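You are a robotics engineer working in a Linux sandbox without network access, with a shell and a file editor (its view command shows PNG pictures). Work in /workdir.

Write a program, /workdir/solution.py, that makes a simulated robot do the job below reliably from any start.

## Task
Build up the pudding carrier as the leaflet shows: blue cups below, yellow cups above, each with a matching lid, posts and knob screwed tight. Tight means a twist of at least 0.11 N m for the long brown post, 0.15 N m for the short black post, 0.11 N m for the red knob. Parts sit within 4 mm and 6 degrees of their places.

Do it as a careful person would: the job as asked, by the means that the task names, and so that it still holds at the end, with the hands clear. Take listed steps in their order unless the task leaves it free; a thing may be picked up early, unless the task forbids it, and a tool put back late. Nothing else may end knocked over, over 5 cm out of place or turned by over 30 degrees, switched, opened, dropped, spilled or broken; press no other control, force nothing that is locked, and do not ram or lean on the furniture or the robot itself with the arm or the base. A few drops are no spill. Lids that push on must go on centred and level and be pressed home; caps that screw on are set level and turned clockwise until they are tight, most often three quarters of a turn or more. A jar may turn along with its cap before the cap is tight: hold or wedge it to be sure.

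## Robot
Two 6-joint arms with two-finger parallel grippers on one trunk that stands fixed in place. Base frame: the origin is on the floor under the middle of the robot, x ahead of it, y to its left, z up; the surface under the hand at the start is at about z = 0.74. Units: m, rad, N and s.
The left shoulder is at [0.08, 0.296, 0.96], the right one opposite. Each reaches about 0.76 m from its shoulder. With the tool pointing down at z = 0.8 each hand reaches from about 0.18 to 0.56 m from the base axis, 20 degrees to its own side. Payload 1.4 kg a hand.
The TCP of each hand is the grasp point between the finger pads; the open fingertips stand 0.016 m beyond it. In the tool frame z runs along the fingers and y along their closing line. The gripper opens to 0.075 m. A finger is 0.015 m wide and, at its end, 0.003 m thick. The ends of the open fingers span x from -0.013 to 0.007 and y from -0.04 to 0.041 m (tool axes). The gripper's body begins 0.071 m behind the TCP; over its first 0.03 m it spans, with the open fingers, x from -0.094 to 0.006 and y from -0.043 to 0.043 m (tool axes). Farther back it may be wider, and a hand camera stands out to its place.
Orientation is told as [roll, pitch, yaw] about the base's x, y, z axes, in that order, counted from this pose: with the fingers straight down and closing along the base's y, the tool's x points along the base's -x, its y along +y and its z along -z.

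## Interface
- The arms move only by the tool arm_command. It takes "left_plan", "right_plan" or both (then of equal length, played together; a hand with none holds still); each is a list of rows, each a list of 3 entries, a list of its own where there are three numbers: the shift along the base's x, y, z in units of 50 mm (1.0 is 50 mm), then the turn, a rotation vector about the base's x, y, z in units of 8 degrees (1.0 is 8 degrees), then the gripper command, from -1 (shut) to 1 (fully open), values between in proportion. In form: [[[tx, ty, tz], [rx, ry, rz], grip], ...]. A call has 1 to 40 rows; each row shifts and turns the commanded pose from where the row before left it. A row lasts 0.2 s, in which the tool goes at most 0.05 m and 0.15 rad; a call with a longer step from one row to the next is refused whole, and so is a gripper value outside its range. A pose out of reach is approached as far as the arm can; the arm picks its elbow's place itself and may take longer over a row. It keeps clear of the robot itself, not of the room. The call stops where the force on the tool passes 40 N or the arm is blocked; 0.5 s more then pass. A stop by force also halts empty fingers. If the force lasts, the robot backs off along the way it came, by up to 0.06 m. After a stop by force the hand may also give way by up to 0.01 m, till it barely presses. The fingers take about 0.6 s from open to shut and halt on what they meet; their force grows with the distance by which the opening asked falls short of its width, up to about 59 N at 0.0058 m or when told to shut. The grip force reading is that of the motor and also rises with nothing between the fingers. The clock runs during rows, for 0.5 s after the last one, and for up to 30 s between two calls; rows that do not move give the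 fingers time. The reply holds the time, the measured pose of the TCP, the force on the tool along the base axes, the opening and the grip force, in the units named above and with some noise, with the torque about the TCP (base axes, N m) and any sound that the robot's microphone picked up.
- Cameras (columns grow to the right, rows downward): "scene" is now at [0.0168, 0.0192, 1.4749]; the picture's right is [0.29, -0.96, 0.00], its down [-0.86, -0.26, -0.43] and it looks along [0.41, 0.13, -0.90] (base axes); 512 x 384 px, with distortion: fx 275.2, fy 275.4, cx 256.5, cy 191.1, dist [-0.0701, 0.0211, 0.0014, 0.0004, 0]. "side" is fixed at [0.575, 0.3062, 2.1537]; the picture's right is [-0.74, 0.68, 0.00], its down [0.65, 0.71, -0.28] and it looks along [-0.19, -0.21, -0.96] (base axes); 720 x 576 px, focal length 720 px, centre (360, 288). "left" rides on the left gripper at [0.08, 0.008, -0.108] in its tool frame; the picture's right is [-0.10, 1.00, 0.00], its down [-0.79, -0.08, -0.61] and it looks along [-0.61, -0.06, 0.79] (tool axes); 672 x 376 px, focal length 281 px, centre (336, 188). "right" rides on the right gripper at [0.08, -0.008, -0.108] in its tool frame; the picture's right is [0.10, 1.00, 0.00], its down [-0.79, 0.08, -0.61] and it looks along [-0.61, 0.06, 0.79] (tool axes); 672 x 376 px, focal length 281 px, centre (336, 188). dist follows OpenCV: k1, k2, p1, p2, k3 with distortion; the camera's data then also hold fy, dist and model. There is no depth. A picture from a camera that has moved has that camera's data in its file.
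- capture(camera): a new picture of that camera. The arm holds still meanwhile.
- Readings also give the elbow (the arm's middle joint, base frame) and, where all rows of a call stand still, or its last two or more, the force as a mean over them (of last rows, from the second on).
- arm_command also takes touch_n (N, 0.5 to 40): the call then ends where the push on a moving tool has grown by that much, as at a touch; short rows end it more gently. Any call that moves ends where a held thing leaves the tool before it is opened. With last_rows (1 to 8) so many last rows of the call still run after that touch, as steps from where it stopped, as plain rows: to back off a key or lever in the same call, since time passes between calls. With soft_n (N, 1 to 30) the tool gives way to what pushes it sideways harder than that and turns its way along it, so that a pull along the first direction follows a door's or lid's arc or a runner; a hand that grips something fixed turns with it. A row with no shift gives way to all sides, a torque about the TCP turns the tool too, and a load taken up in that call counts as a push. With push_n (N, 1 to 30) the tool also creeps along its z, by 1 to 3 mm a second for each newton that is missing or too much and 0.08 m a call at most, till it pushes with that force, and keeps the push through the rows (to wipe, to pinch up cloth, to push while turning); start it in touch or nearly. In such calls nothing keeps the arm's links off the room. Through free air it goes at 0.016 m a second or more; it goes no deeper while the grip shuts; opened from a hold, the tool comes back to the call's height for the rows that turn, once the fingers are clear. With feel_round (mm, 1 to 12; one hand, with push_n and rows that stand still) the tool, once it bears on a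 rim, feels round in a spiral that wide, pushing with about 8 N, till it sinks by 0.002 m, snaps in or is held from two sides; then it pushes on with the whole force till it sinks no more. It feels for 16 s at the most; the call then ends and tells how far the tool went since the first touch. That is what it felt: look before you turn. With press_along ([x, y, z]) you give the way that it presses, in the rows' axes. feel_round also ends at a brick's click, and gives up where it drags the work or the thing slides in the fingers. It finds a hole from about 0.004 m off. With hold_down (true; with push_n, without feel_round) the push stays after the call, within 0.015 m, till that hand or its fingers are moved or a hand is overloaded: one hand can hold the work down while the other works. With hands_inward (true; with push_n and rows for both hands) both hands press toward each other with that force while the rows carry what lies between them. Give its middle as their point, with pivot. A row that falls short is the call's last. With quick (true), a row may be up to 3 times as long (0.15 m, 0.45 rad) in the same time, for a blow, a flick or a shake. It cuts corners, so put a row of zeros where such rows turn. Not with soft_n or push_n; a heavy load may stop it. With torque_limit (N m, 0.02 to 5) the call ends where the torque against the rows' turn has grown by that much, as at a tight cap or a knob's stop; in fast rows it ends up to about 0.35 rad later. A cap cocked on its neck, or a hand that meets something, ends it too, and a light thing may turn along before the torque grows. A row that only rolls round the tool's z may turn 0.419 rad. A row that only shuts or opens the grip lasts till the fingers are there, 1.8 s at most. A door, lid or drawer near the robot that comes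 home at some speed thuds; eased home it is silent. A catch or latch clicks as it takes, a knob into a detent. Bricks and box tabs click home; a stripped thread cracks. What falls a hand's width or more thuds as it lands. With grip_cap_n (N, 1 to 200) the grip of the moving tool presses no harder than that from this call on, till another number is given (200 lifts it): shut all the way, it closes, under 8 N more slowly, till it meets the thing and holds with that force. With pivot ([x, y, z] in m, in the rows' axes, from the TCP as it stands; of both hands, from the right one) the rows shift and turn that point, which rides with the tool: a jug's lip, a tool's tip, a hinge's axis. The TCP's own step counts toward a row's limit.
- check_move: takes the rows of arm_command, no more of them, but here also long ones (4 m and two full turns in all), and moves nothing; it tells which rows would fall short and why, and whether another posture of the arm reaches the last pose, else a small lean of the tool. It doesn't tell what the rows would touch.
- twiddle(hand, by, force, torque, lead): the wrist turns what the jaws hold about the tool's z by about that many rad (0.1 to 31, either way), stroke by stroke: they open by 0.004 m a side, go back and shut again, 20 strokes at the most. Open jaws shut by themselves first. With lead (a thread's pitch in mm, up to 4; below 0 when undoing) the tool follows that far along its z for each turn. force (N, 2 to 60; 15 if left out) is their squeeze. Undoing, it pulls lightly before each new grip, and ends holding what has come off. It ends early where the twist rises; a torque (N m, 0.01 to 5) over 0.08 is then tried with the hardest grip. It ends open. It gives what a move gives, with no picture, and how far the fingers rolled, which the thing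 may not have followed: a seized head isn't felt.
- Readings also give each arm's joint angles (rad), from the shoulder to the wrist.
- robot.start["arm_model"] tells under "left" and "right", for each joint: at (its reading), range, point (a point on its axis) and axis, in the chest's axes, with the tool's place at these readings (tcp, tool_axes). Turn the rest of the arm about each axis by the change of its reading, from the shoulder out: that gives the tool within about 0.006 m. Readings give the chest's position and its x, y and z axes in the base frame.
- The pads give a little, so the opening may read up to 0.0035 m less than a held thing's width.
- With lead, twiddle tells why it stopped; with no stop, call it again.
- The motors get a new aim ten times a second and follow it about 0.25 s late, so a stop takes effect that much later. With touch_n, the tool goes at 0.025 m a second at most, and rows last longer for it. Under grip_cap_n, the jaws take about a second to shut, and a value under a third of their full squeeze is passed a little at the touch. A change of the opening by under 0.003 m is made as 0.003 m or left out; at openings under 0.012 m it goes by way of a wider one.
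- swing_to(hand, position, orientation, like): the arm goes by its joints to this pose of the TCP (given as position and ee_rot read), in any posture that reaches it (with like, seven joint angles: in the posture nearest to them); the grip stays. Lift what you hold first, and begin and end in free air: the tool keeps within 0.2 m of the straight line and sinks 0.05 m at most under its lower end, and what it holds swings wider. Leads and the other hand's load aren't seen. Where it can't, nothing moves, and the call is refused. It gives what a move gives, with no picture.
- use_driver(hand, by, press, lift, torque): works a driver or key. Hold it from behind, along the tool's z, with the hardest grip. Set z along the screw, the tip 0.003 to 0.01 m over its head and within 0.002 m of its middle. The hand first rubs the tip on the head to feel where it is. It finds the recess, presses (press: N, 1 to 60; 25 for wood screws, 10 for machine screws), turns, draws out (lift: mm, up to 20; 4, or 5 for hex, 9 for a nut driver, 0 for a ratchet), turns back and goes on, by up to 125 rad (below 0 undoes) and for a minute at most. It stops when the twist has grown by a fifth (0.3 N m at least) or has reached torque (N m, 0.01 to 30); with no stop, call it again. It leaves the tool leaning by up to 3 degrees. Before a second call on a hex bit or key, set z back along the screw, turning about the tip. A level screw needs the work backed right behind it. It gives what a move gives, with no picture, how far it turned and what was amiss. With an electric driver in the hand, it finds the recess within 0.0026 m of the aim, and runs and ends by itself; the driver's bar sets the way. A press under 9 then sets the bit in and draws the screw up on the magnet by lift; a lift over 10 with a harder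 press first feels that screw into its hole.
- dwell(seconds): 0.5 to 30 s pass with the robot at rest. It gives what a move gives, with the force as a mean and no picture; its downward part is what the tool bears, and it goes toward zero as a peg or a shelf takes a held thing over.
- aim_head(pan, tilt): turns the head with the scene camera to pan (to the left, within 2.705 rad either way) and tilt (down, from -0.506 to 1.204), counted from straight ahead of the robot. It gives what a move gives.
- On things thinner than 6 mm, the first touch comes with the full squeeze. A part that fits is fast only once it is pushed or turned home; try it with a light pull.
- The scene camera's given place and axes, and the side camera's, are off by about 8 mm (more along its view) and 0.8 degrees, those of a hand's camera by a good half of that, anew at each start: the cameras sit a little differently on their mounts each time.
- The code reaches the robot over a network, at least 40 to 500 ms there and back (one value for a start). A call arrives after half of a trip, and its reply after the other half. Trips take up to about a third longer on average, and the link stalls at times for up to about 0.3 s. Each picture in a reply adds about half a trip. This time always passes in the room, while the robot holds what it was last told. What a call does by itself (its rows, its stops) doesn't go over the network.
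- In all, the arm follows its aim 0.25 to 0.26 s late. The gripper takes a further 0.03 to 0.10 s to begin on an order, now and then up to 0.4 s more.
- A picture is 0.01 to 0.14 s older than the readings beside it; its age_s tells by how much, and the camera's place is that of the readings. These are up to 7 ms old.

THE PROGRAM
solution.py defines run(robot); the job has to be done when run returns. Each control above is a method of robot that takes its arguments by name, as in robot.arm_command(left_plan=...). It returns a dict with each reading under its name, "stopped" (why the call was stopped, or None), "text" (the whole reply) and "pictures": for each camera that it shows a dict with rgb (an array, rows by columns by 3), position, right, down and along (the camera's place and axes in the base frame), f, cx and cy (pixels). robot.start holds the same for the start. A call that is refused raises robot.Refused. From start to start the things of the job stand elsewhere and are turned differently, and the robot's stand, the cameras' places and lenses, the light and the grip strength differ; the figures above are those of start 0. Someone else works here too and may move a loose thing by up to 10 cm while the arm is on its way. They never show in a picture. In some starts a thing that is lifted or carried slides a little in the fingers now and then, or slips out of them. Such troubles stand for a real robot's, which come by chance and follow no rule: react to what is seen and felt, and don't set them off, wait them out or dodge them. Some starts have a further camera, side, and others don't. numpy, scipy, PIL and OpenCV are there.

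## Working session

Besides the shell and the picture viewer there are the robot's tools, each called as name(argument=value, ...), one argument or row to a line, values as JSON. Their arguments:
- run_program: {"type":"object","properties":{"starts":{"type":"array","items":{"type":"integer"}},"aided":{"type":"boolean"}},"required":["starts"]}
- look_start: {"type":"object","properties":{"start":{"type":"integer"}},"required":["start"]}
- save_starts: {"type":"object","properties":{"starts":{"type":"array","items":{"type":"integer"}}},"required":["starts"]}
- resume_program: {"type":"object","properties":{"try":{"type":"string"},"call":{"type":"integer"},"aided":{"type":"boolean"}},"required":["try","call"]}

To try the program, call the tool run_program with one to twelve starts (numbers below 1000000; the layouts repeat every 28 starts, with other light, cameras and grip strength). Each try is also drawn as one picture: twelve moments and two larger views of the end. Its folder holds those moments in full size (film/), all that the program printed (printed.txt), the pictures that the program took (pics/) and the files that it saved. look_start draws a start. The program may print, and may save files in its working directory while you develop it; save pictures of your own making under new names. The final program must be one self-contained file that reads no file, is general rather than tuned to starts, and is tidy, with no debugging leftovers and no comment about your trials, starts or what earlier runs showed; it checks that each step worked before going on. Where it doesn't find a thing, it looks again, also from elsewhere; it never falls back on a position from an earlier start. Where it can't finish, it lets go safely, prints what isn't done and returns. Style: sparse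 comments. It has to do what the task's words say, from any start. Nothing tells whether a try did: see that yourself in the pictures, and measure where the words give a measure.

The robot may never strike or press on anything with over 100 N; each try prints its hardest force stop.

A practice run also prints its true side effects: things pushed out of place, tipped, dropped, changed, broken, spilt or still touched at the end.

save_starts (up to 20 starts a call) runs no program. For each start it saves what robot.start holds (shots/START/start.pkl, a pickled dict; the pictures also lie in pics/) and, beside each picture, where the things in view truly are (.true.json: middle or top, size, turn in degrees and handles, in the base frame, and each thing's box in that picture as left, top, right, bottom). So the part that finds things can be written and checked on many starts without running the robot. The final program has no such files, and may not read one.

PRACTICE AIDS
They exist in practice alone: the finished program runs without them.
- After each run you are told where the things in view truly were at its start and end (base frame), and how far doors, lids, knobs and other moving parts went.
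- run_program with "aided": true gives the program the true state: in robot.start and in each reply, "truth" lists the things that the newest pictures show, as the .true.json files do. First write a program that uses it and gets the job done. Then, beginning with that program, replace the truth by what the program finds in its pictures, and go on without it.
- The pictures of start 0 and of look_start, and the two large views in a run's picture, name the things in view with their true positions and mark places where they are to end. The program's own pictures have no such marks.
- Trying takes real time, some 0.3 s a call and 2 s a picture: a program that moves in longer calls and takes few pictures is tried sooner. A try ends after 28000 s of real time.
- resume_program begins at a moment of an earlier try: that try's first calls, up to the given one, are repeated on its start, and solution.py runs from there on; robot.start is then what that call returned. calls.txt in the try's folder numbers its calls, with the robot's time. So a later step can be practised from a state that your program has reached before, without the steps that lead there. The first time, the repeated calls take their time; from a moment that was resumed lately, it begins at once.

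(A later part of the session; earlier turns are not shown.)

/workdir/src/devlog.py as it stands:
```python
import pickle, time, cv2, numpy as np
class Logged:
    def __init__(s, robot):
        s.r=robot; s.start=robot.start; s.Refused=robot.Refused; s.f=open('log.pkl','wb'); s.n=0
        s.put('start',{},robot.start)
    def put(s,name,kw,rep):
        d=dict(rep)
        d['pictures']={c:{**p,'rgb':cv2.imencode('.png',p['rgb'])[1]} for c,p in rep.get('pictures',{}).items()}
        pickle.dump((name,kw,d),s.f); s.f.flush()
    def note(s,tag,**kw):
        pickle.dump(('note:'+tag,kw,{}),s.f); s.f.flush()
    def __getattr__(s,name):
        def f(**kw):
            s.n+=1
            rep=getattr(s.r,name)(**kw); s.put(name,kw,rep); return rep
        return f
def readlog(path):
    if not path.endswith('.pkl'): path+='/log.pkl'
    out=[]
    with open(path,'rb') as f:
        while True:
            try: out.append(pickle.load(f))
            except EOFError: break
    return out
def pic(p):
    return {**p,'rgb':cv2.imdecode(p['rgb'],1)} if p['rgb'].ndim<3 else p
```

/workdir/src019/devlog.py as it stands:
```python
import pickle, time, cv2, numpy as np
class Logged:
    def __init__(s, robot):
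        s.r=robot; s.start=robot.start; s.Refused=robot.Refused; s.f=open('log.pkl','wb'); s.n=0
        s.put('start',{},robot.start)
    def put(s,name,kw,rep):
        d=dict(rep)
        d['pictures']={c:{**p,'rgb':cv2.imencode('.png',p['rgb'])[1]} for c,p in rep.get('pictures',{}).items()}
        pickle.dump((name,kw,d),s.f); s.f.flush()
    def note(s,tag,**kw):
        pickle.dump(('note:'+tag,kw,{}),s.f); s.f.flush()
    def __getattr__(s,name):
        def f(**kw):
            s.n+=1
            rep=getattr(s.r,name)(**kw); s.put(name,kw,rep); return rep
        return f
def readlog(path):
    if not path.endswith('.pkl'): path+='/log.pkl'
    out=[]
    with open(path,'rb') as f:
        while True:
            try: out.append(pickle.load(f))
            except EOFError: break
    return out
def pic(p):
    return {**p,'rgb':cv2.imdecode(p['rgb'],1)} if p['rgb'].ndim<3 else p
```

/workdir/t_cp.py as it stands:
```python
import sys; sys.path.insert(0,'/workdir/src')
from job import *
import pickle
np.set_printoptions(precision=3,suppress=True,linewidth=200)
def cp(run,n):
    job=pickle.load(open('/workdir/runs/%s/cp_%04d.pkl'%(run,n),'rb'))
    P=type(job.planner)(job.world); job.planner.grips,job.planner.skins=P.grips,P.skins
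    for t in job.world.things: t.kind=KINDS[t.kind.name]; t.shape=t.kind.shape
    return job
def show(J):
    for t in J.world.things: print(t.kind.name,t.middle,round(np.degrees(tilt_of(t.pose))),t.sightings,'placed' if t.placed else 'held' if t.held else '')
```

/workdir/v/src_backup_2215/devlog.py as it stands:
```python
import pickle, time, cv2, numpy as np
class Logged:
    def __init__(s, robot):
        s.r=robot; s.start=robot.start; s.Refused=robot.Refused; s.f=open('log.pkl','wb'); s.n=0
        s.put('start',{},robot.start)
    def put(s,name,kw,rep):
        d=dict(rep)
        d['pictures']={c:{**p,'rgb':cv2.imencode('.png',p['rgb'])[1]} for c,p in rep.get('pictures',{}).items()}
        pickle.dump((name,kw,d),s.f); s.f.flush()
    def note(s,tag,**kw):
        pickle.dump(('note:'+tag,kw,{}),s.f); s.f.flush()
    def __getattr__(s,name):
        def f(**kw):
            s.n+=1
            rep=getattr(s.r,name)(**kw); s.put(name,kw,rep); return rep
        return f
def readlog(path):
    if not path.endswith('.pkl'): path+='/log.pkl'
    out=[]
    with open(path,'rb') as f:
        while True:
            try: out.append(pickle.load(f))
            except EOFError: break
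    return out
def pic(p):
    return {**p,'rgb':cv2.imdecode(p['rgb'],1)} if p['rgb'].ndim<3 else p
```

View /workdir/v/m.png

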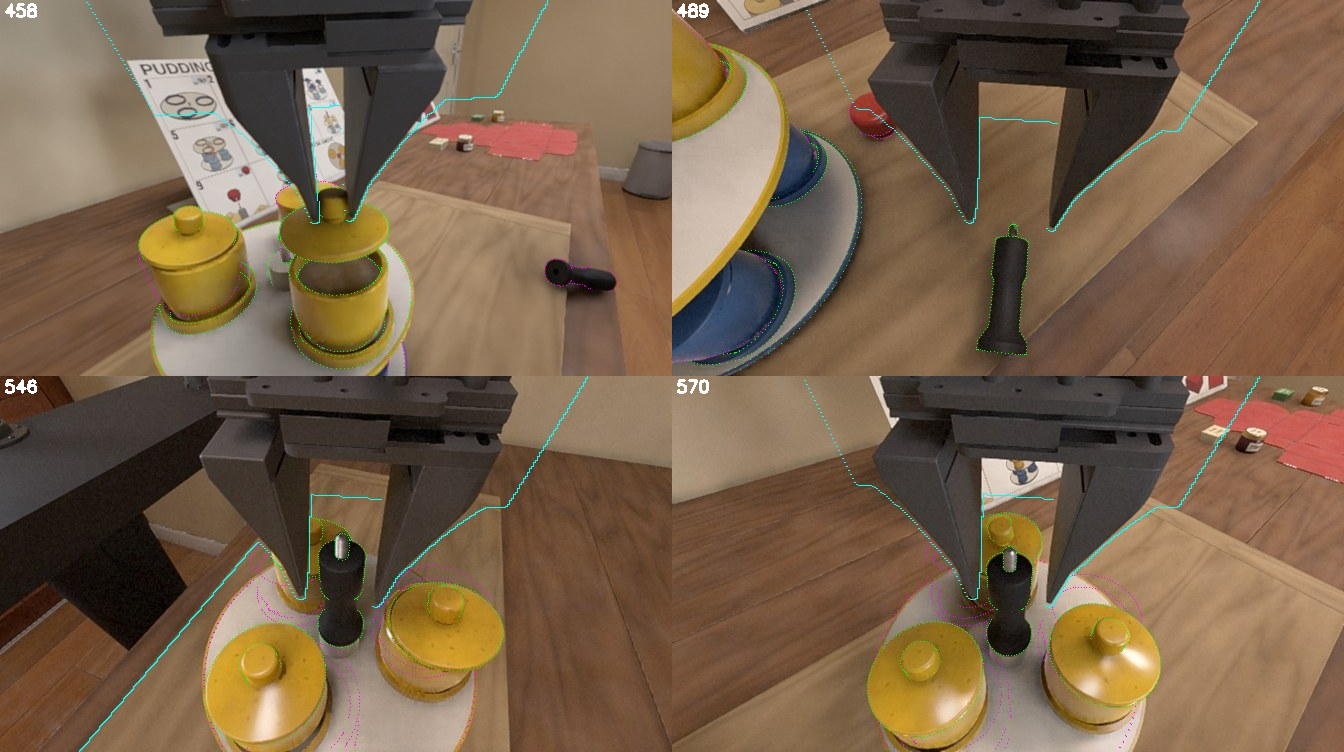

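```bash
cd /workdir; for s in 12 9 6 18; do echo == $s; grep -v checkpoint runs/019_start$s/dev.txt | awk '/screw short/{f=1} f' | cut -c1-170 | head -34; done; cat t_nd.py; cat t_tt.py
```

```text
== 12
507|906 screw short post right 150.00 0.00
517|933   stroke 0.06 149.5  149 None Tz 0.07 F 16 [95, 17, 84, 45] z 108.1 base [-3.5  1.6] -8.5 tier -4.9
525|947   stroke 0.06   9.9  159 trip Tz -0.06 F 17 [94, 16, 74, 45] z 107.8 base [-3.7  1.9] -9.2 tier -5.5
531|960   stroke 0.07  16.6  176 None Tz 0.07 F 47 [94, 16, 58, 45] z 107.5 base [-2.9  1.8] -9.3 tier -5.6
538|980   stroke 0.06 149.1  325 None Tz 0.08 F 18 [72, -6, -92, 45] z 107.1 base [-3.   1.3] -14.2 tier -10.6
545|1002   stroke 0.06 149.5  475 None Tz 0.02 F 17 [63, -15, 121, 45] z 106.8 base [-3.5  1.2] -18.8 tier -15.1
552|1024   stroke 0.06 149.3  624 None Tz 0.10 F 17 [42, -36, -29, 45] z 102.6 base [-0.4  4.6] -25.9 tier -22.4
559|1046   stroke 0.06 149.1  773 None Tz 0.04 F 16 [27, -51, -177, 45] z 105.6 base [0.1 4. ] -33.1 tier -30.3
568|1067   stroke 0.06 149.5  923 None Tz 0.06 F 18 [-5, -83, 34, 45] z 105.8 base [-1.9  1.2] -34.3 tier -32.5
576|1091   stroke 0.06 144.2 1067 trip Tz -0.06 F 17 [-34, -112, -111, 45] z 101.1 base [1.6 0.3] -48.3 tier -48.5
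583|1107   stroke 0.07  16.3 1083 None Tz 0.08 F 47 [-37, -115, -128, 45] z 103.8 base [-1.2  2.2] -54.1 tier -53.8
591|1126   stroke 0.06 109.2 1192 trip Tz -0.05 F 17 [-67, -145, 123, 45] z 104.5 base [-2.3  1.5] -56.2 tier -56.3
598|1141   stroke 0.07  16.4 1209 None Tz 0.04 F 46 [-68, -146, 106, 45] z 104.5 base [-3.4  3. ] -60.3 tier 59.2
604|1159   stroke 0.06 117.4 1326 trip Tz -0.01 F 17 [-74, -152, -11, 45] z 104.5 base [-2.5  2.1] -63.3 tier 54.5
612|1172   stroke 0.07   6.7 1333 trip Tz 0.02 F 47 [-76, -153, -18, 45] z 104.2 base [-2.   2.3] -64.7 tier 52.6
621|1187   stroke 0.10  16.4 1349 None Tz 0.09 F 47 [-76, -154, -35, 45] z 103.9 base [-1.8  2.4] -64.5 tier 52.0
628|1200   stroke 0.10  16.5 1366 None Tz 0.10 F 47 [-77, -155, -52, 45] z 103.7 base [-1.6  3.1] -65.3 tier 51.0
635|1214   stroke 0.13  16.4 1382 None Tz 0.07 F 48 [-81, -159, -68, 45] z 103.3 base [-1.8  2.8] -67.3 tier 48.7
636|1216 take knob right [ 0.29  -0.099  0.766] cost 0.76 tilt 0.13 tool 20.02 [ 0.419 -0.101  0.923]
643|1231   closed 35.00 left [ 0.59   1.668 -0.479]
645|1233   in hand True 0.87 [  -10.8     0.3    20.3 -2282.3  1746.1  -443.8] [ 0.8  0.7  1.  36.4 38.2 52.8]
647|1237   in hand True 0.73 [  -10.8     0.     20.2 -2276.8  1740.5  -446.5] [ 0.7  0.7  0.9 35.4 37.  52.8]
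649|1239   in hand True 0.76 [  -10.6    -0.1    20.  -2272.7  1735.6  -444.9] [ 0.7  0.6  0.8 33.7 35.8 52.8]
653|1244   over [-0.152  0.625 -1.217] [ 0.8  0.8  0.9 33.8 35.8 54.2] turn [ 0.5 -0.1 94.8]
654|1246   slid [-0.2 -0.5  4. ] turn [-0.1 -0.5 95. ]
655|1247   slid [ 0.4 -1.4  4.1] turn [-0.2 -0.6 95. ]
658|1250   set knob True 0.90 [1.2 3.  0.7 0. ] [-0.5 -1.1  3. ]
658|1250 screw knob right 150.00 0.00
669|1276   stroke 0.06 149.5  150 None Tz 0.03 F 8 [-82, -160, -142, -85] z 173.2 base [-2.6  2.2] -66.8 tier 47.5
676|1291   stroke 0.06  37.0  187 trip Tz -0.02 F 15 [-83, -161, -161, -122] z 173.0 base [-2.3  2.5] -67.1 tier 46.8
683|1302   stroke 0.07  16.9  203 None Tz 0.07 F 48 [-83, -161, -168, -139] z 173.0 base [-1.6  2.2] -67.2 tier 46.5
691|1323   stroke 0.06 149.6  353 None Tz 0.03 F 16 [-88, -166, 114, 72] z 172.8 base [-1.7  2. ] -69.6 tier 44.3
698|1346   stroke 0.06 149.0  502 None Tz 0.09 F 12 [-90, -168, 58, -78] z 172.5 base [-2.1  2.4] -70.9 tier 42.7
704|1368   stroke 0.06 149.0  651 None Tz 0.07 F 14 [-103, 179, 45, 132] z 172.1 base [-1.8  2.1] -72.7 tier 40.9
== 9
500|843 screw short post right 150.00 5.00
513|874   stroke 0.06 149.5  150 None Tz 0.08 F 18 [-142, 143, -10, 163] z 108.0 base [-0.4  4.3] -5.8 tier -1.0
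522|897   stroke 0.06 149.3  299 None Tz 0.03 F 17 [-142, 143, -160, 163] z 107.5 base [-0.5  4.5] -5.8 tier -1.0
531|919   stroke 0.06 149.2  448 None Tz 0.04 F 16 [-142, 143, 52, 163] z 107.0 base [-0.8  4.5] -5.7 tier -1.0
540|942   stroke 0.06 149.7  598 None Tz 0.06 F 17 [-142, 143, -98, 163] z 106.4 base [-1.   4.3] -5.8 tier -1.0
547|963   stroke 0.06 149.6  747 None Tz 0.10 F 16 [-142, 143, 113, 163] z 106.0 base [-0.7  4.2] -5.7 tier -1.1
556|987   stroke 0.06 149.5  897 None Tz 0.06 F 16 [-142, 143, -37, 163] z 105.6 base [-0.8  4.2] -5.7 tier -1.1
565|1010   stroke 0.06 149.4 1046 None Tz 0.09 F 16 [-142, 143, 174, 163] z 105.1 base [-1.4  4.2] -5.6 tier -0.9
572|1031   stroke 0.06 149.1 1195 None Tz 0.07 F 16 [-142, 143, 25, 163] z 104.6 base [-0.9  4.1] -6.3 tier -0.5
579|1051   stroke 0.06 149.5 1345 None Tz 0.11 F 15 [-142, 143, -125, 163] z 104.1 base [-0.8  4.1] -6.6 tier -0.2
586|1069   stroke 0.06  92.2 1437 trip Tz -0.09 F 15 [-142, 143, 143, 163] z 103.7 base [-1.2  5.6] -6.5 tier -0.1
595|1079   stroke 0.07   1.2 1438 trip Tz -0.02 F 52 [-142, 143, 142, 163] z 103.6 base [-0.9  4.8] -6.7 tier -0.3
600|1086   stroke 0.10   4.8 1443 trip Tz -0.01 F 53 [-142, 143, 138, 163] z 103.5 base [-0.9  4.9] -7.2 tier 0.1
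607|1097   stroke 0.13  12.4 1456 trip Tz -0.02 F 53 [-142, 143, 126, 163] z 103.3 base [-0.5  4.7] -7.2 tier -0.1
615|1105   stroke 0.16   0.5 1456 trip Tz -0.03 F 53 [-142, 143, 125, 163] z 103.3 base [-0.5  4.3] -7.1 tier -0.0
620|1111   stroke 0.19   1.4 1457 trip Tz -0.06 F 53 [-141, 144, 124, 163] z 103.2 base [-0.4  4. ] -7.1 tier 0.1
626|1118   stroke 0.22   1.6 1459 trip Tz -0.01 F 53 [-142, 143, 123, 163] z 103.0 base [-0.2  4.1] -7.3 tier -0.0
633|1126   stroke 0.26   3.1 1462 trip Tz -0.03 F 53 [-141, 143, 120, 163] z 102.9 base [-0.5  4.6] -7.2 tier 0.2
642|1138   stroke 0.30   7.4 1470 trip Tz 0.05 F 53 [-141, 143, 112, 163] z 102.8 base [-0.6  4.6] -7.1 tier -0.0
643|1140 take knob right [ 0.296 -0.163  0.765] cost 0.57 tilt 0.08 tool 19.94 [ 0.471 -0.099  0.923]
651|1154   closed 34.90 left [-0.263  0.747 -0.97 ]
653|1155   in hand True 0.80 [    6.6     0.     28.6 -1082.  -2607.2   178.7] [ 0.8  0.7  0.7 24.3 24.7  8. ]
655|1160   in hand True 0.84 [    6.3     0.1    29.4 -1082.9 -2609.4   179.5] [ 0.7  0.6  0.6 19.2 20.3  8. ]
657|1162   in hand True 0.85 [    6.1     0.1    29.8 -1084.  -2612.5   178.7] [ 0.6  0.5  0.6 16.4 17.8  8. ]
657|1162   over [ 0.115  0.403 -0.551] [ 0.7  0.6  0.6 16.4 17.8  7.6] turn [ 0.2  0.3 75.3]
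658|1165   slid [1.8 1.7 3.2] turn [ 0.2 -1.1 74.9]
659|1166   slid [1.8 1.8 2.8] turn [ 0.3 -0.8 75.1]
662|1169   set knob True 0.88 [3.1 1.  0.6 0. ] [2.7 1.6 1. ]
664|1173   again True 0.83 [0.8 3.7 0.7 0. ]
664|1173 screw knob right 145.00 10.00
673|1192 SETBACK the grip missed the knob
675|1194 screw knob right 150.00 10.00
679|1198 SETBACK the right arm stopped: right hand out of reach, approached as far as the arm can
679|1198 screw knob right 145.00 15.00
== 6
531|973 screw short post left 135.00 20.00
540|991 SETBACK the grip missed the short post
542|994 screw short post left 140.00 20.00
551|1008 SETBACK the grip missed the short post
553|1011 screw short post left 140.00 20.00
554|1012 SETBACK the left arm stopped: left hand out of reach, approached as far as the arm can
554|1012 screw short post left 140.00 20.00
563|1026 SETBACK the grip missed the short post
565|1029 screw short post left 140.00 20.00
574|1043 SETBACK the grip missed the short post
576|1046 screw short post left 140.00 20.00
577|1047 SETBACK the left arm stopped: left hand out of reach, approached as far as the arm can
578|1048 screw short post left 140.00 20.00
587|1063 SETBACK the grip missed the short post
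589|1065 screw short post left 140.00 20.00
598|1079 SETBACK the grip missed the short post
== 18
489|747 screw short post left 140.00 30.00
495|759 SETBACK the left arm can't reach that far
496|761 screw short post left 140.00 40.00
497|762 SETBACK the left arm stopped: left hand out of reach, approached as far as the arm can
497|762 screw short post left 140.00 40.00
501|766 SETBACK the left arm can't reach that far
502|768 screw short post left 130.00 45.00
510|779 SETBACK the grip missed the short post
512|782 screw short post left 140.00 30.00
517|787 SETBACK the left arm can't reach that far
518|789 screw short post left 130.00 45.00
529|810   stroke 0.06 130.0  130 None Tz 0.03 F 16 [127, -98, 89, -90] z 125.4 base [0.1 4.8] -7.7 tier -0.2
538|832   stroke 0.06 129.4  259 None Tz 0.03 F 17 [127, -98, -39, -90] z 108.2 base [0.1 4.9] -7.9 tier -0.2
546|852   stroke 0.06 129.6  389 None Tz 0.07 F 16 [127, -98, -170, -90] z 108.1 base [-0.2  4.5] -7.7 tier -0.2
553|870   stroke 0.06 129.6  519 None Tz 0.06 F 16 [127, -98, 59, -90] z 107.8 base [0.3 5.1] -7.8 tier -0.4
562|891   stroke 0.06 129.9  649 None Tz 0.11 F 16 [127, -98, -71, -90] z 107.5 base [-0.1  4.8] -7.7 tier -0.4
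570|912   stroke 0.06 129.9  778 None Tz 0.07 F 16 [127, -98, 161, -90] z 107.1 base [-0.3  4.6] -7.8 tier -0.4
579|934   stroke 0.06 129.5  908 None Tz 0.08 F 16 [127, -98, 31, -90] z 106.8 base [-0.1  4.2] -7.8 tier -0.5
588|954   stroke 0.06 130.0 1038 None Tz 0.03 F 16 [127, -98, -100, -90] z 106.5 base [-0.5  4.2] -7.8 tier -0.4
596|975   stroke 0.06 129.4 1167 None Tz 0.02 F 16 [127, -98, 130, -90] z 106.2 base [-0.5  3.8] -7.9 tier -0.5
604|996   stroke 0.06 129.7 1297 None Tz 0.06 F 16 [127, -98, 3, -90] z 105.8 base [-0.4  3.6] -7.9 tier -0.6
612|1016   stroke 0.06 129.6 1427 None Tz 0.07 F 16 [127, -98, -127, -90] z 105.6 base [-0.5  4. ] -8.0 tier -0.6
619|1027   stroke 0.06  14.4 1441 trip Tz -0.01 F 16 [127, -98, -142, -90] z 105.0 base [-0.7  4.2] -7.1 tier -1.7
626|1035   stroke 0.07   3.4 1444 trip Tz 0.01 F 53 [127, -98, -145, -90] z 104.9 base [-1.4  4.3] -7.3 tier -1.7
632|1040   stroke 0.10   1.4 1446 trip Tz -0.04 F 53 [127, -98, -146, -90] z 104.9 base [-0.8  5.3] -7.3 tier -1.9
638|1046   stroke 0.13   2.9 1449 trip Tz -0.08 F 53 [127, -98, -148, -90] z 104.7 base [-1.7  4. ] -6.1 tier -3.1
644|1053   stroke 0.16   3.6 1452 trip Tz -0.05 F 53 [127, -98, -151, -90] z 104.7 base [-1.4  3.9] -5.7 tier -3.2
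652|1062   stroke 0.19   7.1 1459 trip Tz -0.10 F 54 [126, -100, -157, -90] z 104.7 base [-1.2  3.9] -6.3 tier -4.0
659|1072   stroke 0.22  13.2 1473 trip Tz -0.10 F 53 [123, -103, -170, -90] z 104.7 base [-1.3  3.7] -8.0 tier -5.9
660|1074 take knob left [ 0.342 -0.011  0.766] cost 0.54 tilt 0.23 tool 29.84 [0.482 0.052 0.923]
667|1086   closed 35.30 left [ 0.605 -0.787  0.729]
669|1087   in hand True 0.69 [    8.1     0.1    20.   1011.5 -2443.4  -270.5] [  0.9   0.8   0.6  22.1  21.6 119.8]
671|1092   in hand False 0.69 [    8.1     0.1    20.   1012.1 -2443.1  -270.7] [  0.9   0.8   0.6  22.1  21.6 119.8]
673|1094   in hand False 0.69 [    8.1     0.1    20.   1012.2 -2443.1  -270.7] [  0.9   0.8   0.6  22.1  21.6 119.8]
from t_cp import *; from devlog import *
import re
def trace(run,a,b):
    n=-1; txt={}
    for l in open('runs/%s/dev.txt'%run):
        m=re.match(r'(\d+)\|',l)
        if m and 'checkpoint' not in l: txt.setdefault(int(m[1]),[]).append(l.strip()[:150])
    for name,kw,d in readlog('runs/'+run):
        if not name.startswith('note'):
            if a<=n<=b: [print('   #',t) for t in txt.get(n,[])]
            n+=1
        if not a<=n<=b: continue
        if name=='arm_command':
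            h='left' if 'left_plan' in kw else 'right'; print(n,h[0],len(kw[h+'_plan']),d[h+'_position'],'F',d[h+'_force'],'w',d[h+'_grip_width'],d['stopped'] or '',d.get('heard',''))
        elif name=='capture': print(n,'capture',kw['camera'])
        elif name=='note:aim': print('      miss',(kw['miss']*1000).round(),'nis %.0f'%kw['nis'])
        elif name=='note:nudge': print('      step',(kw['step']*1000).round(),'got',(kw['got']*1000).round(),'lead',(kw['lead']*1000).round(),'left',(kw['left']*1000).round(1),(kw['after']*1000).round(1))
if __name__=='__main__': trace(sys.argv[1],int(sys.argv[2]),int(sys.argv[3]))
import sys; sys.path.insert(0,'src')
from devlog import *
L=[x for x in readlog('runs/'+sys.argv[1]) if not x[0].startswith('note')]; last=None
for n in range(int(sys.argv[2]),min(int(sys.argv[3])+1,len(L))):
    d=L[n][2]
    if d.get('truth'):
        s=' '.join('%s(%.0f %.0f %.0f t%d)'%(t['name'][:1]+t['name'].split()[-1][:1],*(np.array(t['centre'])*1000),t['tilt']) for t in d['truth'] if any(k in t['name'] for k in sys.argv[4:]))
        if s!=last: print(n,s)
        last=s
```

```bash
cd /workdir; for s in 12 20 9 18 0 15 25; do echo == $s; grep -v checkpoint runs/019_start$s/dev.txt | awk '/take blue|take yell|stage/{if(f)exit} /trip/{f=1} f' | cut -c1-170 | head -14; done; python3 - <<'EOF'
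import sys; sys.path.insert(0,'src')
from devlog import *
for s in (12,20,9,18):
    L=[x for x in readlog('runs/019_start%d'%s) if not x[0].startswith('note')]
    print(s,[(n,x[2]['heard']) for n,x in enumerate(L) if x[2].get('heard')])
EOF
ls runs/019_start12; cat runs/019_start12/printed.txt | tail
```

```text
== 12
133|307   stroke 0.06   4.2 1051 trip Tz -0.07 F 15 [-100, 90, 13, 45] z 13.0 base [1.9 1.1] -0.7
140|317   stroke 0.07   4.8 1056 trip Tz 0.00 F 46 [-104, 90, 13, 45] z 12.8 base [2.2 1.4] -0.7
149|328   stroke 0.10   2.6 1058 trip Tz -0.01 F 47 [-108, 90, 13, 45] z 12.6 base [1.7 1.6] -0.7
155|338   stroke 0.13  16.9 1075 None Tz 0.06 F 47 [-124, 90, 13, 45] z 12.4 base [2. 1.] -0.7
164|351   stroke 0.13  16.5 1092 None Tz 0.09 F 47 [-141, 90, 13, 45] z 12.2 base [2.2 1.3] -0.7
173|366   stroke 0.16  16.7 1108 None Tz 0.05 F 46 [-158, 90, 13, 45] z 12.1 base [0.8 1.8] -1.8
182|381   stroke 0.16  16.2 1125 None Tz 0.09 F 47 [-174, 90, 13, 45] z 11.8 base [0.2 3.2] -1.7
190|393   stroke 0.19  16.3 1141 None Tz 0.08 F 47 [170, 90, 13, 45] z 11.6 base [-0.3  3.3] -1.7
197|404   stroke 0.19  16.4 1157 None Tz 0.04 F 47 [153, 90, 13, 45] z 11.4 base [-0.9  2.4] -2.6
206|416   stroke 0.22  16.5 1174 None Tz 0.04 F 48 [136, 90, 13, 45] z 11.3 base [-0.5  2.1] -2.8
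214|429   stroke 0.22  16.5 1190 None Tz 0.04 F 47 [120, 90, 13, 45] z 11.3 base [-1.3  3.4] -4.1
222|441   stroke 0.26  16.8 1207 None Tz 0.08 F 47 [103, 90, 13, 45] z 11.4 base [-1.5  4.2] -4.2
== 20
104|237   stroke 0.06 148.2  896 trip Tz 0.00 F 14 [99, -20, 134, 12] z 13.7 base [-0.4  0.1] -0.8
113|253   stroke 0.07  16.7  913 None Tz 0.08 F 55 [81, -20, 134, 12] z 13.4 base [-0.3 -0. ] -0.9
119|272   stroke 0.06 149.5 1063 None Tz 0.05 F 14 [-66, -20, 134, 12] z 13.1 base [ 0.3 -0.3] -0.9
126|293   stroke 0.06 139.2 1202 trip Tz -0.02 F 14 [154, -20, 134, 12] z 12.8 base [-0.1 -0.1] -0.8
134|304   stroke 0.07   2.0 1204 trip Tz 0.02 F 55 [152, -20, 134, 12] z 12.5 base [-0.4  0. ] -0.8
140|314   stroke 0.10  17.1 1221 None Tz 0.04 F 56 [136, -20, 134, 12] z 12.3 base [-0.  -0.1] -0.8
148|328   stroke 0.10  16.7 1238 None Tz 0.04 F 55 [119, -20, 134, 12] z 12.0 base [-0.8  0.8] -1.5
155|340   stroke 0.13  16.8 1254 None Tz 0.06 F 55 [102, -20, 134, 12] z 12.0 base [-2.5  1.7] -2.6
161|350   stroke 0.13  16.9 1271 None Tz 0.07 F 55 [85, -20, 134, 12] z 11.7 base [-3.2  2.7] -3.6
167|360   stroke 0.16  16.9 1288 None Tz -0.06 F 55 [68, -20, 134, 12] z 11.6 base [-3.6  2.5] -3.7
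173|370   stroke 0.16  17.0 1305 None Tz 0.02 F 55 [51, -20, 134, 12] z 11.5 base [-4.4  2.4] -4.9
== 9
94|202   stroke 0.06 148.1  746 trip Tz -0.04 F 15 [-161, 119, -48, 163] z 14.2 base [0.4 0.5] -0.5
101|216   stroke 0.07  16.1  762 None Tz 0.07 F 52 [-177, 119, -48, 163] z 13.8 base [ 0.4 -0.3] -0.5
109|232   stroke 0.06  94.5  857 trip Tz -0.06 F 15 [88, 119, -48, 163] z 13.5 base [-0.1  0.7] -0.4
116|245   stroke 0.07  16.4  873 None Tz 0.04 F 53 [71, 119, -48, 163] z 13.3 base [-0.5  1.5] -0.4
125|263   stroke 0.06 149.4 1022 None Tz 0.06 F 14 [-78, 119, -48, 163] z 13.1 base [0.  0.2] -0.5
132|284   stroke 0.06 149.2 1172 None Tz 0.04 F 13 [135, 119, -48, 163] z 12.8 base [-0.2  0.8] -0.6
139|304   stroke 0.06 149.3 1321 None Tz 0.11 F 13 [-15, 119, -48, 163] z 12.5 base [0.2 0.7] -0.7
146|322   stroke 0.06 107.1 1428 trip Tz -0.08 F 13 [-119, 119, -48, 163] z 12.1 base [-0.3  0.8] -0.6
153|330   stroke 0.07   1.2 1429 trip Tz -0.03 F 53 [-120, 119, -48, 163] z 11.9 base [-0.7  1. ] -0.7
158|336   stroke 0.10   5.4 1435 trip Tz -0.01 F 53 [-125, 119, -48, 163] z 11.7 base [-0.1  0.7] -0.7
167|345   stroke 0.13   1.0 1436 trip Tz -0.04 F 53 [-126, 119, -48, 163] z 11.5 base [-0.6  0.7] -1.5
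173|351   stroke 0.16   1.0 1437 trip Tz -0.02 F 53 [-126, 119, -48, 163] z 11.4 base [-1.1  0.6] -1.4
178|359   stroke 0.19  12.6 1449 trip Tz -0.02 F 52 [-137, 119, -48, 163] z 11.3 base [-1.2  1.7] -1.7
187|369   stroke 0.22   4.0 1453 trip Tz -0.05 F 53 [-142, 119, -48, 163] z 11.2 base [-3.   3.1] -5.9
== 18
149|313   stroke 0.06  78.1 1423 trip Tz -0.06 F 14 [148, -90, 29, -90] z 12.2 base [-1.1  2.7] -2.8
158|324   stroke 0.07  14.5 1438 trip Tz 0.00 F 53 [134, -90, 29, -90] z 11.9 base [-1.6  2.6] -2.9
165|332   stroke 0.10   3.7 1441 trip Tz -0.03 F 53 [131, -90, 29, -90] z 11.6 base [-0.8  2.7] -5.6
173|338   stroke 0.13   0.7 1442 trip Tz -0.02 F 53 [130, -90, 29, -90] z 11.5 base [-1.1  2.7] -6.1
178|343   stroke 0.16   3.2 1445 trip Tz -0.05 F 53 [127, -90, 29, -90] z 11.3 base [0.2 2.9] -7.4
== 0
98|210   stroke 0.06   8.1  756 trip Tz -0.04 F 14 [-114, -91, 94, 175] z 13.7 base [0.5 0.3] -0.4
106|222   stroke 0.07  16.9  772 None Tz 0.08 F 46 [-131, -91, 94, 175] z 13.7 base [0.5 0.1] -0.6
113|240   stroke 0.06 149.3  922 None Tz 0.11 F 14 [81, -91, 94, 175] z 13.7 base [0.8 0.4] -0.6
120|259   stroke 0.06 149.6 1071 None Tz 0.04 F 10 [-68, -91, 94, 175] z 13.6 base [0.5 0.7] -0.6
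127|278   stroke 0.06 149.6 1221 None Tz 0.05 F 14 [141, -91, 94, 175] z 13.2 base [0.7 0.3] -0.6
136|299   stroke 0.06 149.1 1370 None Tz 0.04 F 10 [-4, -91, 94, 175] z 12.9 base [0.9 0.4] -0.5
143|314   stroke 0.06  60.4 1430 trip Tz -0.06 F 14 [-65, -91, 94, 175] z 12.5 base [1.  0.8] -0.4
149|322   stroke 0.07   8.4 1439 trip Tz -0.02 F 46 [-73, -91, 94, 175] z 12.5 base [0.8 0.8] -0.6
157|329   stroke 0.10   0.3 1439 trip Tz -0.08 F 46 [-74, -91, 94, 175] z 11.9 base [0.9 0.7] -0.7
162|333   stroke 0.13   0.6 1440 trip Tz 0.00 F 46 [-74, -91, 94, 175] z 11.9 base [0.7 0.7] -0.7
167|338   stroke 0.16   2.0 1442 trip Tz 0.01 F 46 [-76, -91, 94, 175] z 11.7 base [1.1 1. ] -0.7
173|344   stroke 0.19   8.6 1450 trip Tz -0.03 F 46 [-83, -91, 94, 175] z 11.7 base [0.7 1.4] -2.1
181|353   stroke 0.22   5.7 1456 trip Tz -0.04 F 47 [-89, -91, 94, 175] z 11.7 base [1.1 4.6] -7.0
== 15
74|150   stroke 0.06 146.8  296 trip Tz -0.05 F 13 [-150, -90, -90, -143] z 15.2 base [0.4 0. ] -0.3
82|161   stroke 0.07   2.8  299 trip Tz 0.00 F 48 [-153, -90, -90, -143] z 15.2 base [0.6 0.7] -0.3
89|174   stroke 0.10  16.8  316 None Tz 0.09 F 48 [-169, -90, -90, -143] z 15.2 base [0.7 2.3] -1.7
97|183   stroke 0.10   5.2  321 trip Tz -0.02 F 48 [-174, -90, -90, -143] z 14.7 base [0.4 3.8] -3.6
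105|195   stroke 0.13  16.4  338 None Tz 0.04 F 50 [169, -90, -90, -143] z 14.5 base [0.8 4.5] -3.7
112|207   stroke 0.13  16.7  354 None Tz 0.08 F 47 [152, -90, -90, -143] z 14.2 base [1.  6.5] -4.6
== 25
114|241   stroke 0.06 143.8  293 trip Tz 0.01 F 15 [-172, -116, -90, -41] z 15.3 base [0.1 0.2] -0.7
122|256   stroke 0.07  16.5  310 None Tz 0.07 F 51 [172, -116, -90, -41] z 15.0 base [-0.   0.7] -1.0
128|275   stroke 0.06 149.5  459 None Tz 0.12 F 13 [25, -116, -90, -41] z 14.8 base [0.  0.4] -1.9
135|297   stroke 0.06 149.2  609 None Tz 0.09 F 15 [-125, -116, -90, -41] z 14.4 base [0.3 0.8] -1.9
142|319   stroke 0.06 149.2  758 None Tz 0.07 F 14 [88, -116, -90, -41] z 14.1 base [0.5 0.9] -1.8
149|339   stroke 0.06 149.0  907 None Tz 0.09 F 12 [-61, -116, -90, -41] z 13.7 base [0.5 1.3] -1.7
156|362   stroke 0.06 147.9 1055 trip Tz -0.01 F 15 [151, -116, -90, -41] z 13.3 base [0.7 1.3] -1.9
164|377   stroke 0.07  16.4 1071 None Tz 0.03 F 51 [135, -116, -90, -41] z 12.9 base [0.6 1.5] -2.2
171|397   stroke 0.06 149.2 1220 None Tz 0.03 F 14 [-15, -116, -90, -41] z 12.7 base [0.2 1.5] -2.3
178|418   stroke 0.06 149.3 1370 None Tz 0.03 F 13 [-164, -116, -90, -41] z 12.3 base [0.6 1.6] -2.3
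185|435   stroke 0.06  66.9 1436 trip Tz -0.03 F 13 [132, -116, -90, -41] z 12.0 base [0.2 1.2] -2.2
192|443   stroke 0.07   0.5 1437 trip Tz -0.07 F 51 [131, -116, -90, -41] z 11.8 base [0.3 1.8] -2.4
197|450   stroke 0.10   5.4 1442 trip Tz -0.11 F 51 [126, -116, -90, -41] z 11.6 base [0.3 1.7] -2.4
205|459   stroke 0.13   1.4 1444 trip Tz -0.13 F 51 [125, -116, -90, -41] z 11.4 base [1.2 2.9] -4.2
12 []
20 []
9 []
18 []
calls.txt
cp_0034.pkl
cp_0077.pkl
cp_0223.pkl
cp_0246.pkl
cp_0266.pkl
cp_0285.pkl
cp_0305.pkl
cp_0324.pkl
cp_0341.pkl
cp_0362.pkl
cp_0384.pkl
cp_0408.pkl
cp_0427.pkl
cp_0447.pkl
cp_0464.pkl
cp_0486.pkl
cp_0507.pkl
cp_0636.pkl
cp_0658.pkl
cp_0883.pkl
dev.txt
film
film.png
log.pkl
o
pics
printed.txt
solution.py
w
```

```bash
cd /workdir; grep -h -c "" runs/019_start*/dev.txt; grep -H -i "SETBACK" runs/01[79]_start*/dev.txt | grep -v "short post\|reach\|missed the knob" | cut -c1-150; python3 - <<'EOF'
import sys,glob; sys.path.insert(0,'src')
from devlog import *
for run in sorted(glob.glob('runs/01[79]_start*')):
    L=[x for x in readlog(run) if not x[0].startswith('note')]
    ids={}; closed={'left':False,'right':False}; pos={}; ev=[]
    for n,(name,kw,d) in enumerate(L):
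        for h in closed:
            if h+'_grip_force' in d and d[h+'_grip_force']>5: closed[h]=n
        for t in d.get('truth') or []:
            k=t.get('id',t['name']); c=np.array(t['centre'])
            P=pos.setdefault(k,[])
            if n and min([np.linalg.norm(c-p) for p in P] or [0])>.012 and max(closed.values())<n-8 and c[2]<.8: ev.append((n,k,c.round(3).tolist()))
            P.append(c)
    print(run,ev[:6])
print(L[0][2]['truth'][0])
EOF
```

```text
84
228
163
227
227
151
192
229
runs/017_start15/dev.txt:363|654 SETBACK the yellow cup doesn't sit in its place
runs/017_start15/dev.txt:384|686 SETBACK the yellow cup doesn't sit in its place
runs/017_start15/dev.txt:403|714 SETBACK the yellow cup doesn't sit in its place
runs/017_start15/dev.txt:421|741 SETBACK the yellow cup doesn't sit in its place
runs/017_start15/dev.txt:440|774 SETBACK the yellow cup doesn't sit in its place
runs/017_start15/dev.txt:461|804 SETBACK the yellow cup doesn't sit in its place
runs/017_start15/dev.txt:479|836 SETBACK the yellow cup doesn't sit in its place
runs/017_start15/dev.txt:498|863 SETBACK the yellow cup doesn't sit in its place
runs/017_start15/dev.txt:517|896 SETBACK the yellow cup doesn't sit in its place
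runs/017_start15/dev.txt:535|923 SETBACK the yellow cup doesn't sit in its place
runs/017_start15/dev.txt:553|950 SETBACK the yellow cup doesn't sit in its place
runs/017_start15/dev.txt:571|977 SETBACK the yellow cup doesn't sit in its place
runs/017_start15/dev.txt:592|1011 SETBACK the yellow cup doesn't sit in its place
runs/017_start15/dev.txt:614|1041 SETBACK the yellow cup doesn't sit in its place
runs/017_start15/dev.txt:633|1068 SETBACK the yellow cup doesn't sit in its place
runs/017_start15/dev.txt:655|1103 SETBACK the yellow cup doesn't sit in its place
runs/017_start15/dev.txt:673|1130 SETBACK the yellow cup doesn't sit in its place
runs/017_start15/dev.txt:697|1167 SETBACK the yellow cup doesn't sit in its place
runs/017_start15/dev.txt:716|1194 SETBACK the yellow cup doesn't sit in its place
runs/017_start15/dev.txt:735|1222 SETBACK the yellow cup doesn't sit in its place
runs/017_start15/dev.txt:753|1249 SETBACK the yellow cup doesn't sit in its place
runs/017_start15/dev.txt:771|1276 SETBACK the yellow cup doesn't sit in its place
runs/017_start15/dev.txt:791|1310 SETBACK the yellow cup doesn't sit in its place
runs/017_start15/dev.txt:809|1337 SETBACK the yellow cup doesn't sit in its place
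runs/017_start15/dev.txt:830|1367 SETBACK the yellow cup doesn't sit in its place
runs/017_start15/dev.txt:849|1400 SETBACK the yellow cup doesn't sit in its place
runs/017_start15/dev.txt:871|1437 SETBACK the yellow cup doesn't sit in its place
runs/017_start15/dev.txt:892|1466 SETBACK the yellow cup doesn't sit in its place
runs/017_start2/dev.txt:194|375 SETBACK the left arm stopped: stopped in row 5 (left hand): the held thing left the tool; the commanded pose is now th
runs/019_start0/dev.txt:277|480 SETBACK the blue lid can't be gripped where it lies
runs/019_start0/dev.txt:277|480 SETBACK the blue lid can't be gripped where it lies
runs/019_start0/dev.txt:277|480 SETBACK the blue lid can't be gripped where it lies
runs/019_start0/dev.txt:277|480 SETBACK the blue lid can't be gripped where it lies
runs/019_start0/dev.txt:277|480 SETBACK the blue lid can't be gripped where it lies
runs/019_start0/dev.txt:277|480 SETBACK the blue lid can't be gripped where it lies
runs/019_start0/dev.txt:277|480 SETBACK the blue lid can't be gripped where it lies
runs/019_start0/dev.txt:277|480 SETBACK the blue lid can't be gripped where it lies
runs/019_start15/dev.txt:123|226 SETBACK the blue cup can't be set down as it is held
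runs/019_start15/dev.txt:271|456 SETBACK the blue lid doesn't sit in its place
runs/019_start15/dev.txt:296|497 SETBACK the blue lid doesn't sit in its place
runs/019_start15/dev.txt:343|565 SETBACK the tier doesn't sit in its place
runs/019_start15/dev.txt:368|599 SETBACK the tier doesn't sit in its place
runs/019_start15/dev.txt:391|630 SETBACK the tier doesn't sit in its place
runs/019_start15/dev.txt:414|660 SETBACK the tier doesn't sit in its place
runs/019_start15/dev.txt:440|694 SETBACK the tier doesn't sit in its place
runs/019_start20/dev.txt:305|583 SETBACK the right arm stopped: stopped in row 6 (right hand): the held thing left the tool; the commanded pose is now
runs/019_start25/dev.txt:387|768 SETBACK the left arm stopped: stopped in row 12 (left hand): the held thing left the tool; the commanded pose is now 
runs/019_start25/dev.txt:420|816 SETBACK the left arm stopped: stopped in row 5 (left hand): the held thing left the tool; the commanded pose is now t
runs/019_start25/dev.txt:494|944 SETBACK no yellow cup is to be seen
runs/019_start25/dev.txt:494|944 SETBACK the yellow lid can't be gripped where it lies
runs/019_start25/dev.txt:494|944 SETBACK the yellow lid can't be gripped where it lies
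runs/019_start25/dev.txt:494|944 SETBACK the yellow lid can't be gripped where it lies
runs/019_start25/dev.txt:494|944 SETBACK the yellow lid can't be gripped where it lies
runs/019_start25/dev.txt:494|944 SETBACK the yellow lid can't be gripped where it lies
runs/017_start0 []
runs/017_start15 []
runs/017_start18 []
runs/017_start2 []
runs/019_start0 []
runs/019_start12 []
runs/019_start15 []
runs/019_start18 []
runs/019_start20 []
runs/019_start25 []
runs/019_start6 []
runs/019_start9 []
{'name': 'upper tier', 'centre': [0.525, -0.409, 0.764], 'size': [0.176, 0.176, 0.02], 'yaw': 119.0, 'tilt': 0, 'foot_top_z': [0.754, 0.774]}
```

```bash
cd /workdir; cat > t_mv.py <<'EOF'
import sys,glob; sys.path.insert(0,'src')
from devlog import *
for run in sorted(sum([glob.glob('runs/%s_start*'%a) for a in sys.argv[1:]],[])):
    L=[x for x in readlog(run) if not x[0].startswith('note')]
    held=[]; pos={}; ev=[]
    for n,(name,kw,d) in enumerate(L):
        for h in ('left','right'):
            if h+'_grip_force' in d and d[h+'_grip_force']>5: held.append((n,np.array(d[h+'_position'])))
        for t in d.get('truth') or []:
            k=t['name']; c=np.array(t['centre'])
            P=pos.setdefault(k,[])
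            if n and min([np.linalg.norm(c-p) for p in P] or [0])>.012 and min([np.linalg.norm(c-p) for m,p in held if m>n-12] or [1])>.07 and c[2]<.8: ev.append((n,k,c.round(3).tolist(),t['tilt']))
            P.append(c)
    print(run,ev[:6])
EOF
python3 t_mv.py 017 019; grep -v checkpoint runs/019_start25/dev.txt | awk -F'|' '$1>=370 && $1<=500' | cut -c1-200
```

```text
runs/017_start0 []
runs/017_start15 []
runs/017_start18 []
runs/017_start2 [(194, 'blue pudding cup', [0.753, -0.092, 0.761], 0)]
runs/019_start0 []
runs/019_start12 []
runs/019_start15 []
runs/019_start18 []
runs/019_start20 []
runs/019_start25 [(59, 'blue cup lid', [0.324, 0.133, 0.767], 0), (60, 'blue cup lid', [0.345, 0.128, 0.767], 0), (387, 'yellow pudding cup', [0.436, 0.164, 0.775], 0)]
runs/019_start6 [(39, 'short black post', [0.675, -0.07, 0.752], 93)]
runs/019_start9 [(232, 'yellow pudding cup', [0.514, 0.189, 0.775], 0)]
371|739   over [ 0.506  0.12  -0.43 ] [0.6 0.5 0.5 2.1 2.5 4.2] turn [ 0.135 -0.039 -0.007]
372|741   slid [-1.  -0.4 18.9] turn [-0.063  0.203  0.048]
373|743   slid [-0.512 -0.482  0.94 ] turn [-0.016 -0.301 -0.037]
376|746   set tier True 0.82 [ 0.3  1.   0.4 -0.3] [-0.092 -0.245  1.004]
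376|746 take yellow cup left [0.457 0.349 0.775] cost 0.00 tilt 0.14 tool 0.14 [0.407 0.046 0.842]
384|762   closed 53.80 left [-0.441 -0.139 -0.147]
386|764   in hand True 0.78 [  -5.1    0.4   27.3   -0.5 3139.3   -7.7] [0.7 0.4 0.7 9.8 8.3 8.6]
387|768 SETBACK the left arm stopped: stopped in row 12 (left hand): the held thing left the tool; the commanded pose is now the measured one
390|772 take yellow cup left [0.426 0.162 0.775] cost 0.00 tilt 0.05 tool 0.05 [0.407 0.046 0.842]
397|783   closed 54.20 left [ 0.147 -0.072  0.104]
399|785   in hand True 0.80 [   -2.7     0.5    28.      6.9 -3136.8     9.4] [0.6 0.5 0.7 9.8 8.3 8.6]
401|788   in hand True 0.84 [   -2.8     0.4    28.1     8.3 -3138.      6. ] [0.5 0.4 0.6 6.9 5.8 8.6]
403|790   in hand True 0.81 [   -2.8     0.4    28.1     8.4 -3138.5     5. ] [0.4 0.3 0.5 5.7 4.8 8.6]
404|792   over [1.077 0.289 0.994]
405|794   down [-0.271  0.855 -0.611]
408|797   set yellow cup True 0.83 [ 1.7 -0.2  0.4  0. ] [-0.657  1.578 -0.3  ]
408|797 take yellow cup left [0.493 0.219 0.775] cost 0.04 tilt 0.38 tool 9.62 [ 0.392 -0.046  0.846]
417|811   closed 54.00 left [ 1.5 -1.5  2.1]
419|813   in hand True 0.74 [    2.9     0.3    28.3   387.4 -2932.3   -40.8] [0.7 0.4 0.6 8.9 6.9 8.6]
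420|816 SETBACK the left arm stopped: stopped in row 5 (left hand): the held thing left the tool; the commanded pose is now the measured one
423|820 take yellow cup left [0.49  0.223 0.775] cost 0.04 tilt 0.08 tool 9.92 [ 0.391 -0.046  0.846]
431|831   closed 54.00 left [ 0.728 -0.482  0.795]
433|833   in hand True 0.68 [    0.7     0.4    25.8    -9.6 -2962.6     1. ] [0.7 0.4 0.6 9.4 6.5 8.6]
435|838   in hand False 0.68 [    0.7     0.4    25.8    -9.4 -2962.6     1.1] [0.7 0.4 0.6 9.4 6.5 8.6]
437|840   in hand False 0.68 [    0.7     0.4    25.8    -9.2 -2962.7     1.1] [0.7 0.4 0.6 9.4 6.5 8.6]
439|843   over [ 0.608 -0.315  0.859]
440|845   down [-1.206  0.617 -0.993]
443|848   set yellow cup True 0.75 [ 0.5 -0.9  0.6  0. ] [ 0.296 -0.293 -0.897]
494|944 SETBACK no yellow cup is to be seen
494|944 stage yellow lid [ 0.171 -0.136  0.768] inf
494|944 SETBACK the yellow lid can't be gripped where it lies
494|944 stage yellow lid [ 0.171 -0.136  0.768] inf
494|944 SETBACK the yellow lid can't be gripped where it lies
494|944 stage yellow lid [ 0.171 -0.136  0.768] inf
494|944 SETBACK the yellow lid can't be gripped where it lies
494|944 stage yellow lid [ 0.171 -0.136  0.768] inf
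494|944 SETBACK the yellow lid can't be gripped where it lies
494|944 stage yellow lid [ 0.171 -0.136  0.768] inf
494|944 SETBACK the yellow lid can't be gripped where it lies
```

```bash
cd /workdir; python3 t_tt.py 019_start25 40 64 'blue cup lid' long | cut -c1-200; python3 t_nd.py 019_start25 50 62 | grep -v "miss\|step"; python3 t_tt.py 019_start9 180 240 'yellow pudding' | cut -c1-200;  python3 t_nd.py 019_start9 224 233 | grep -v "miss\|step"
```

```text
40 bl(337 352 767 t0) bl(259 150 767 t0) bl(259 -237 767 t0) lp(235 85 767 t90)
59 bl(337 352 767 t0) bl(324 133 767 t0) bl(259 -237 767 t0) lp(235 85 767 t90)
60 bl(337 352 767 t0) bl(345 128 767 t0) bl(259 -237 767 t0) lp(235 85 767 t90)
50 r 10 [0.2804, -0.1177, 0.7962] F [-2.3, -0.3, 0.2] w 0.0348  
51 capture right
   # 51|117   in hand True 0.90 [  -5.3    0.3   23.5  724.6 2686.3  120.3] [ 0.7  0.7  0.9 33.  33.4  8.5]
52 r 2 [0.2824, -0.1177, 0.7802] F [-1.2, 0.6, 0.7] w 0.0348  
53 capture right
   # 53|119   in hand True 0.88 [  -5.2    0.2   23.5  723.4 2684.5  125.3] [ 0.7  0.7  0.8 30.8 31.5  8.4]
54 r 2 [0.2816, -0.1176, 0.7744] F [-1.3, -0.4, 2.4] w 0.0348  
   # 54|121   down [ 0.302  1.287 -0.847]
55 r 1 [0.2818, -0.118, 0.7744] F [-1.7, -1.3, 1.0] w 0.0528  
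56 r 5 [0.2952, -0.1104, 0.8171] F [-0.7, 0.2, -2.9] w 0.0528  
57 capture right
   # 57|125 take long post left [0.225 0.083 0.766] cost 6.93 tilt 90.79 tool 0.82 [0.37  0.268 0.768]
58 r 10 [0.2581, -0.3601, 1.0101] F [0.9, 0.8, -1.0] w 0.0528  
59 l 10 [0.2218, 0.0759, 0.8322] F [-0.6, 2.2, 1.0] w 0.0749  
60 l 1 [0.2216, 0.076, 0.8308] F [-0.8, 1.8, -0.3] w 0.043  
61 capture left
62 l 3 [0.2191, 0.0751, 0.7997] F [1.1, 0.6, 1.7] w 0.043  
180 yc(527 253 775 t0) yc(637 233 769 t25) yc(466 60 775 t0)
232 yc(514 189 775 t0) yc(637 233 769 t25) yc(466 60 775 t0)
224 r 1 [0.5024, -0.1434, 0.8073] F [3.5, 1.3, -2.2] w 0.0542  
225 r 1 [0.5025, -0.1435, 0.8086] F [0.9, 1.2, -2.8] w 0.0542  
226 r 1 [0.5033, -0.1426, 0.8114] F [-0.2, 0.2, -1.5] w 0.0542  
   # 226|428   over [-0.021  0.331 -0.681]
227 r 4 [0.5006, -0.1416, 0.7982] F [2.5, -1.0, 2.6] w 0.0542  
   # 227|430   down [-2.1 -0.1 -0.8]
228 r 1 [0.5014, -0.1418, 0.7983] F [0.8, 0.3, 1.1] w 0.0722  
229 r 5 [0.4997, -0.165, 0.8377] F [-0.4, 0.6, -1.6] w 0.0722  
230 capture right
   # 230|433   set blue cup True 0.89 [ 1.4 -0.7  0.4  0. ] [-1.42  -0.19  -0.742]
   # 230|433 take blue cup left [0.561 0.131 0.775] cost 0.16 tilt 0.01 tool 29.99 [ 0.415 -0.096  0.767]
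231 r 14 [0.2592, -0.3606, 1.013] F [-0.2, 0.0, -1.9] w 0.0722  
232 l 12 [0.5557, 0.166, 0.8252] F [-10.1, 0.9, -0.3] w 0.0751  
233 l 1 [0.5557, 0.1659, 0.8254] F [-7.1, 0.5, -0.4] w 0.0751  
```

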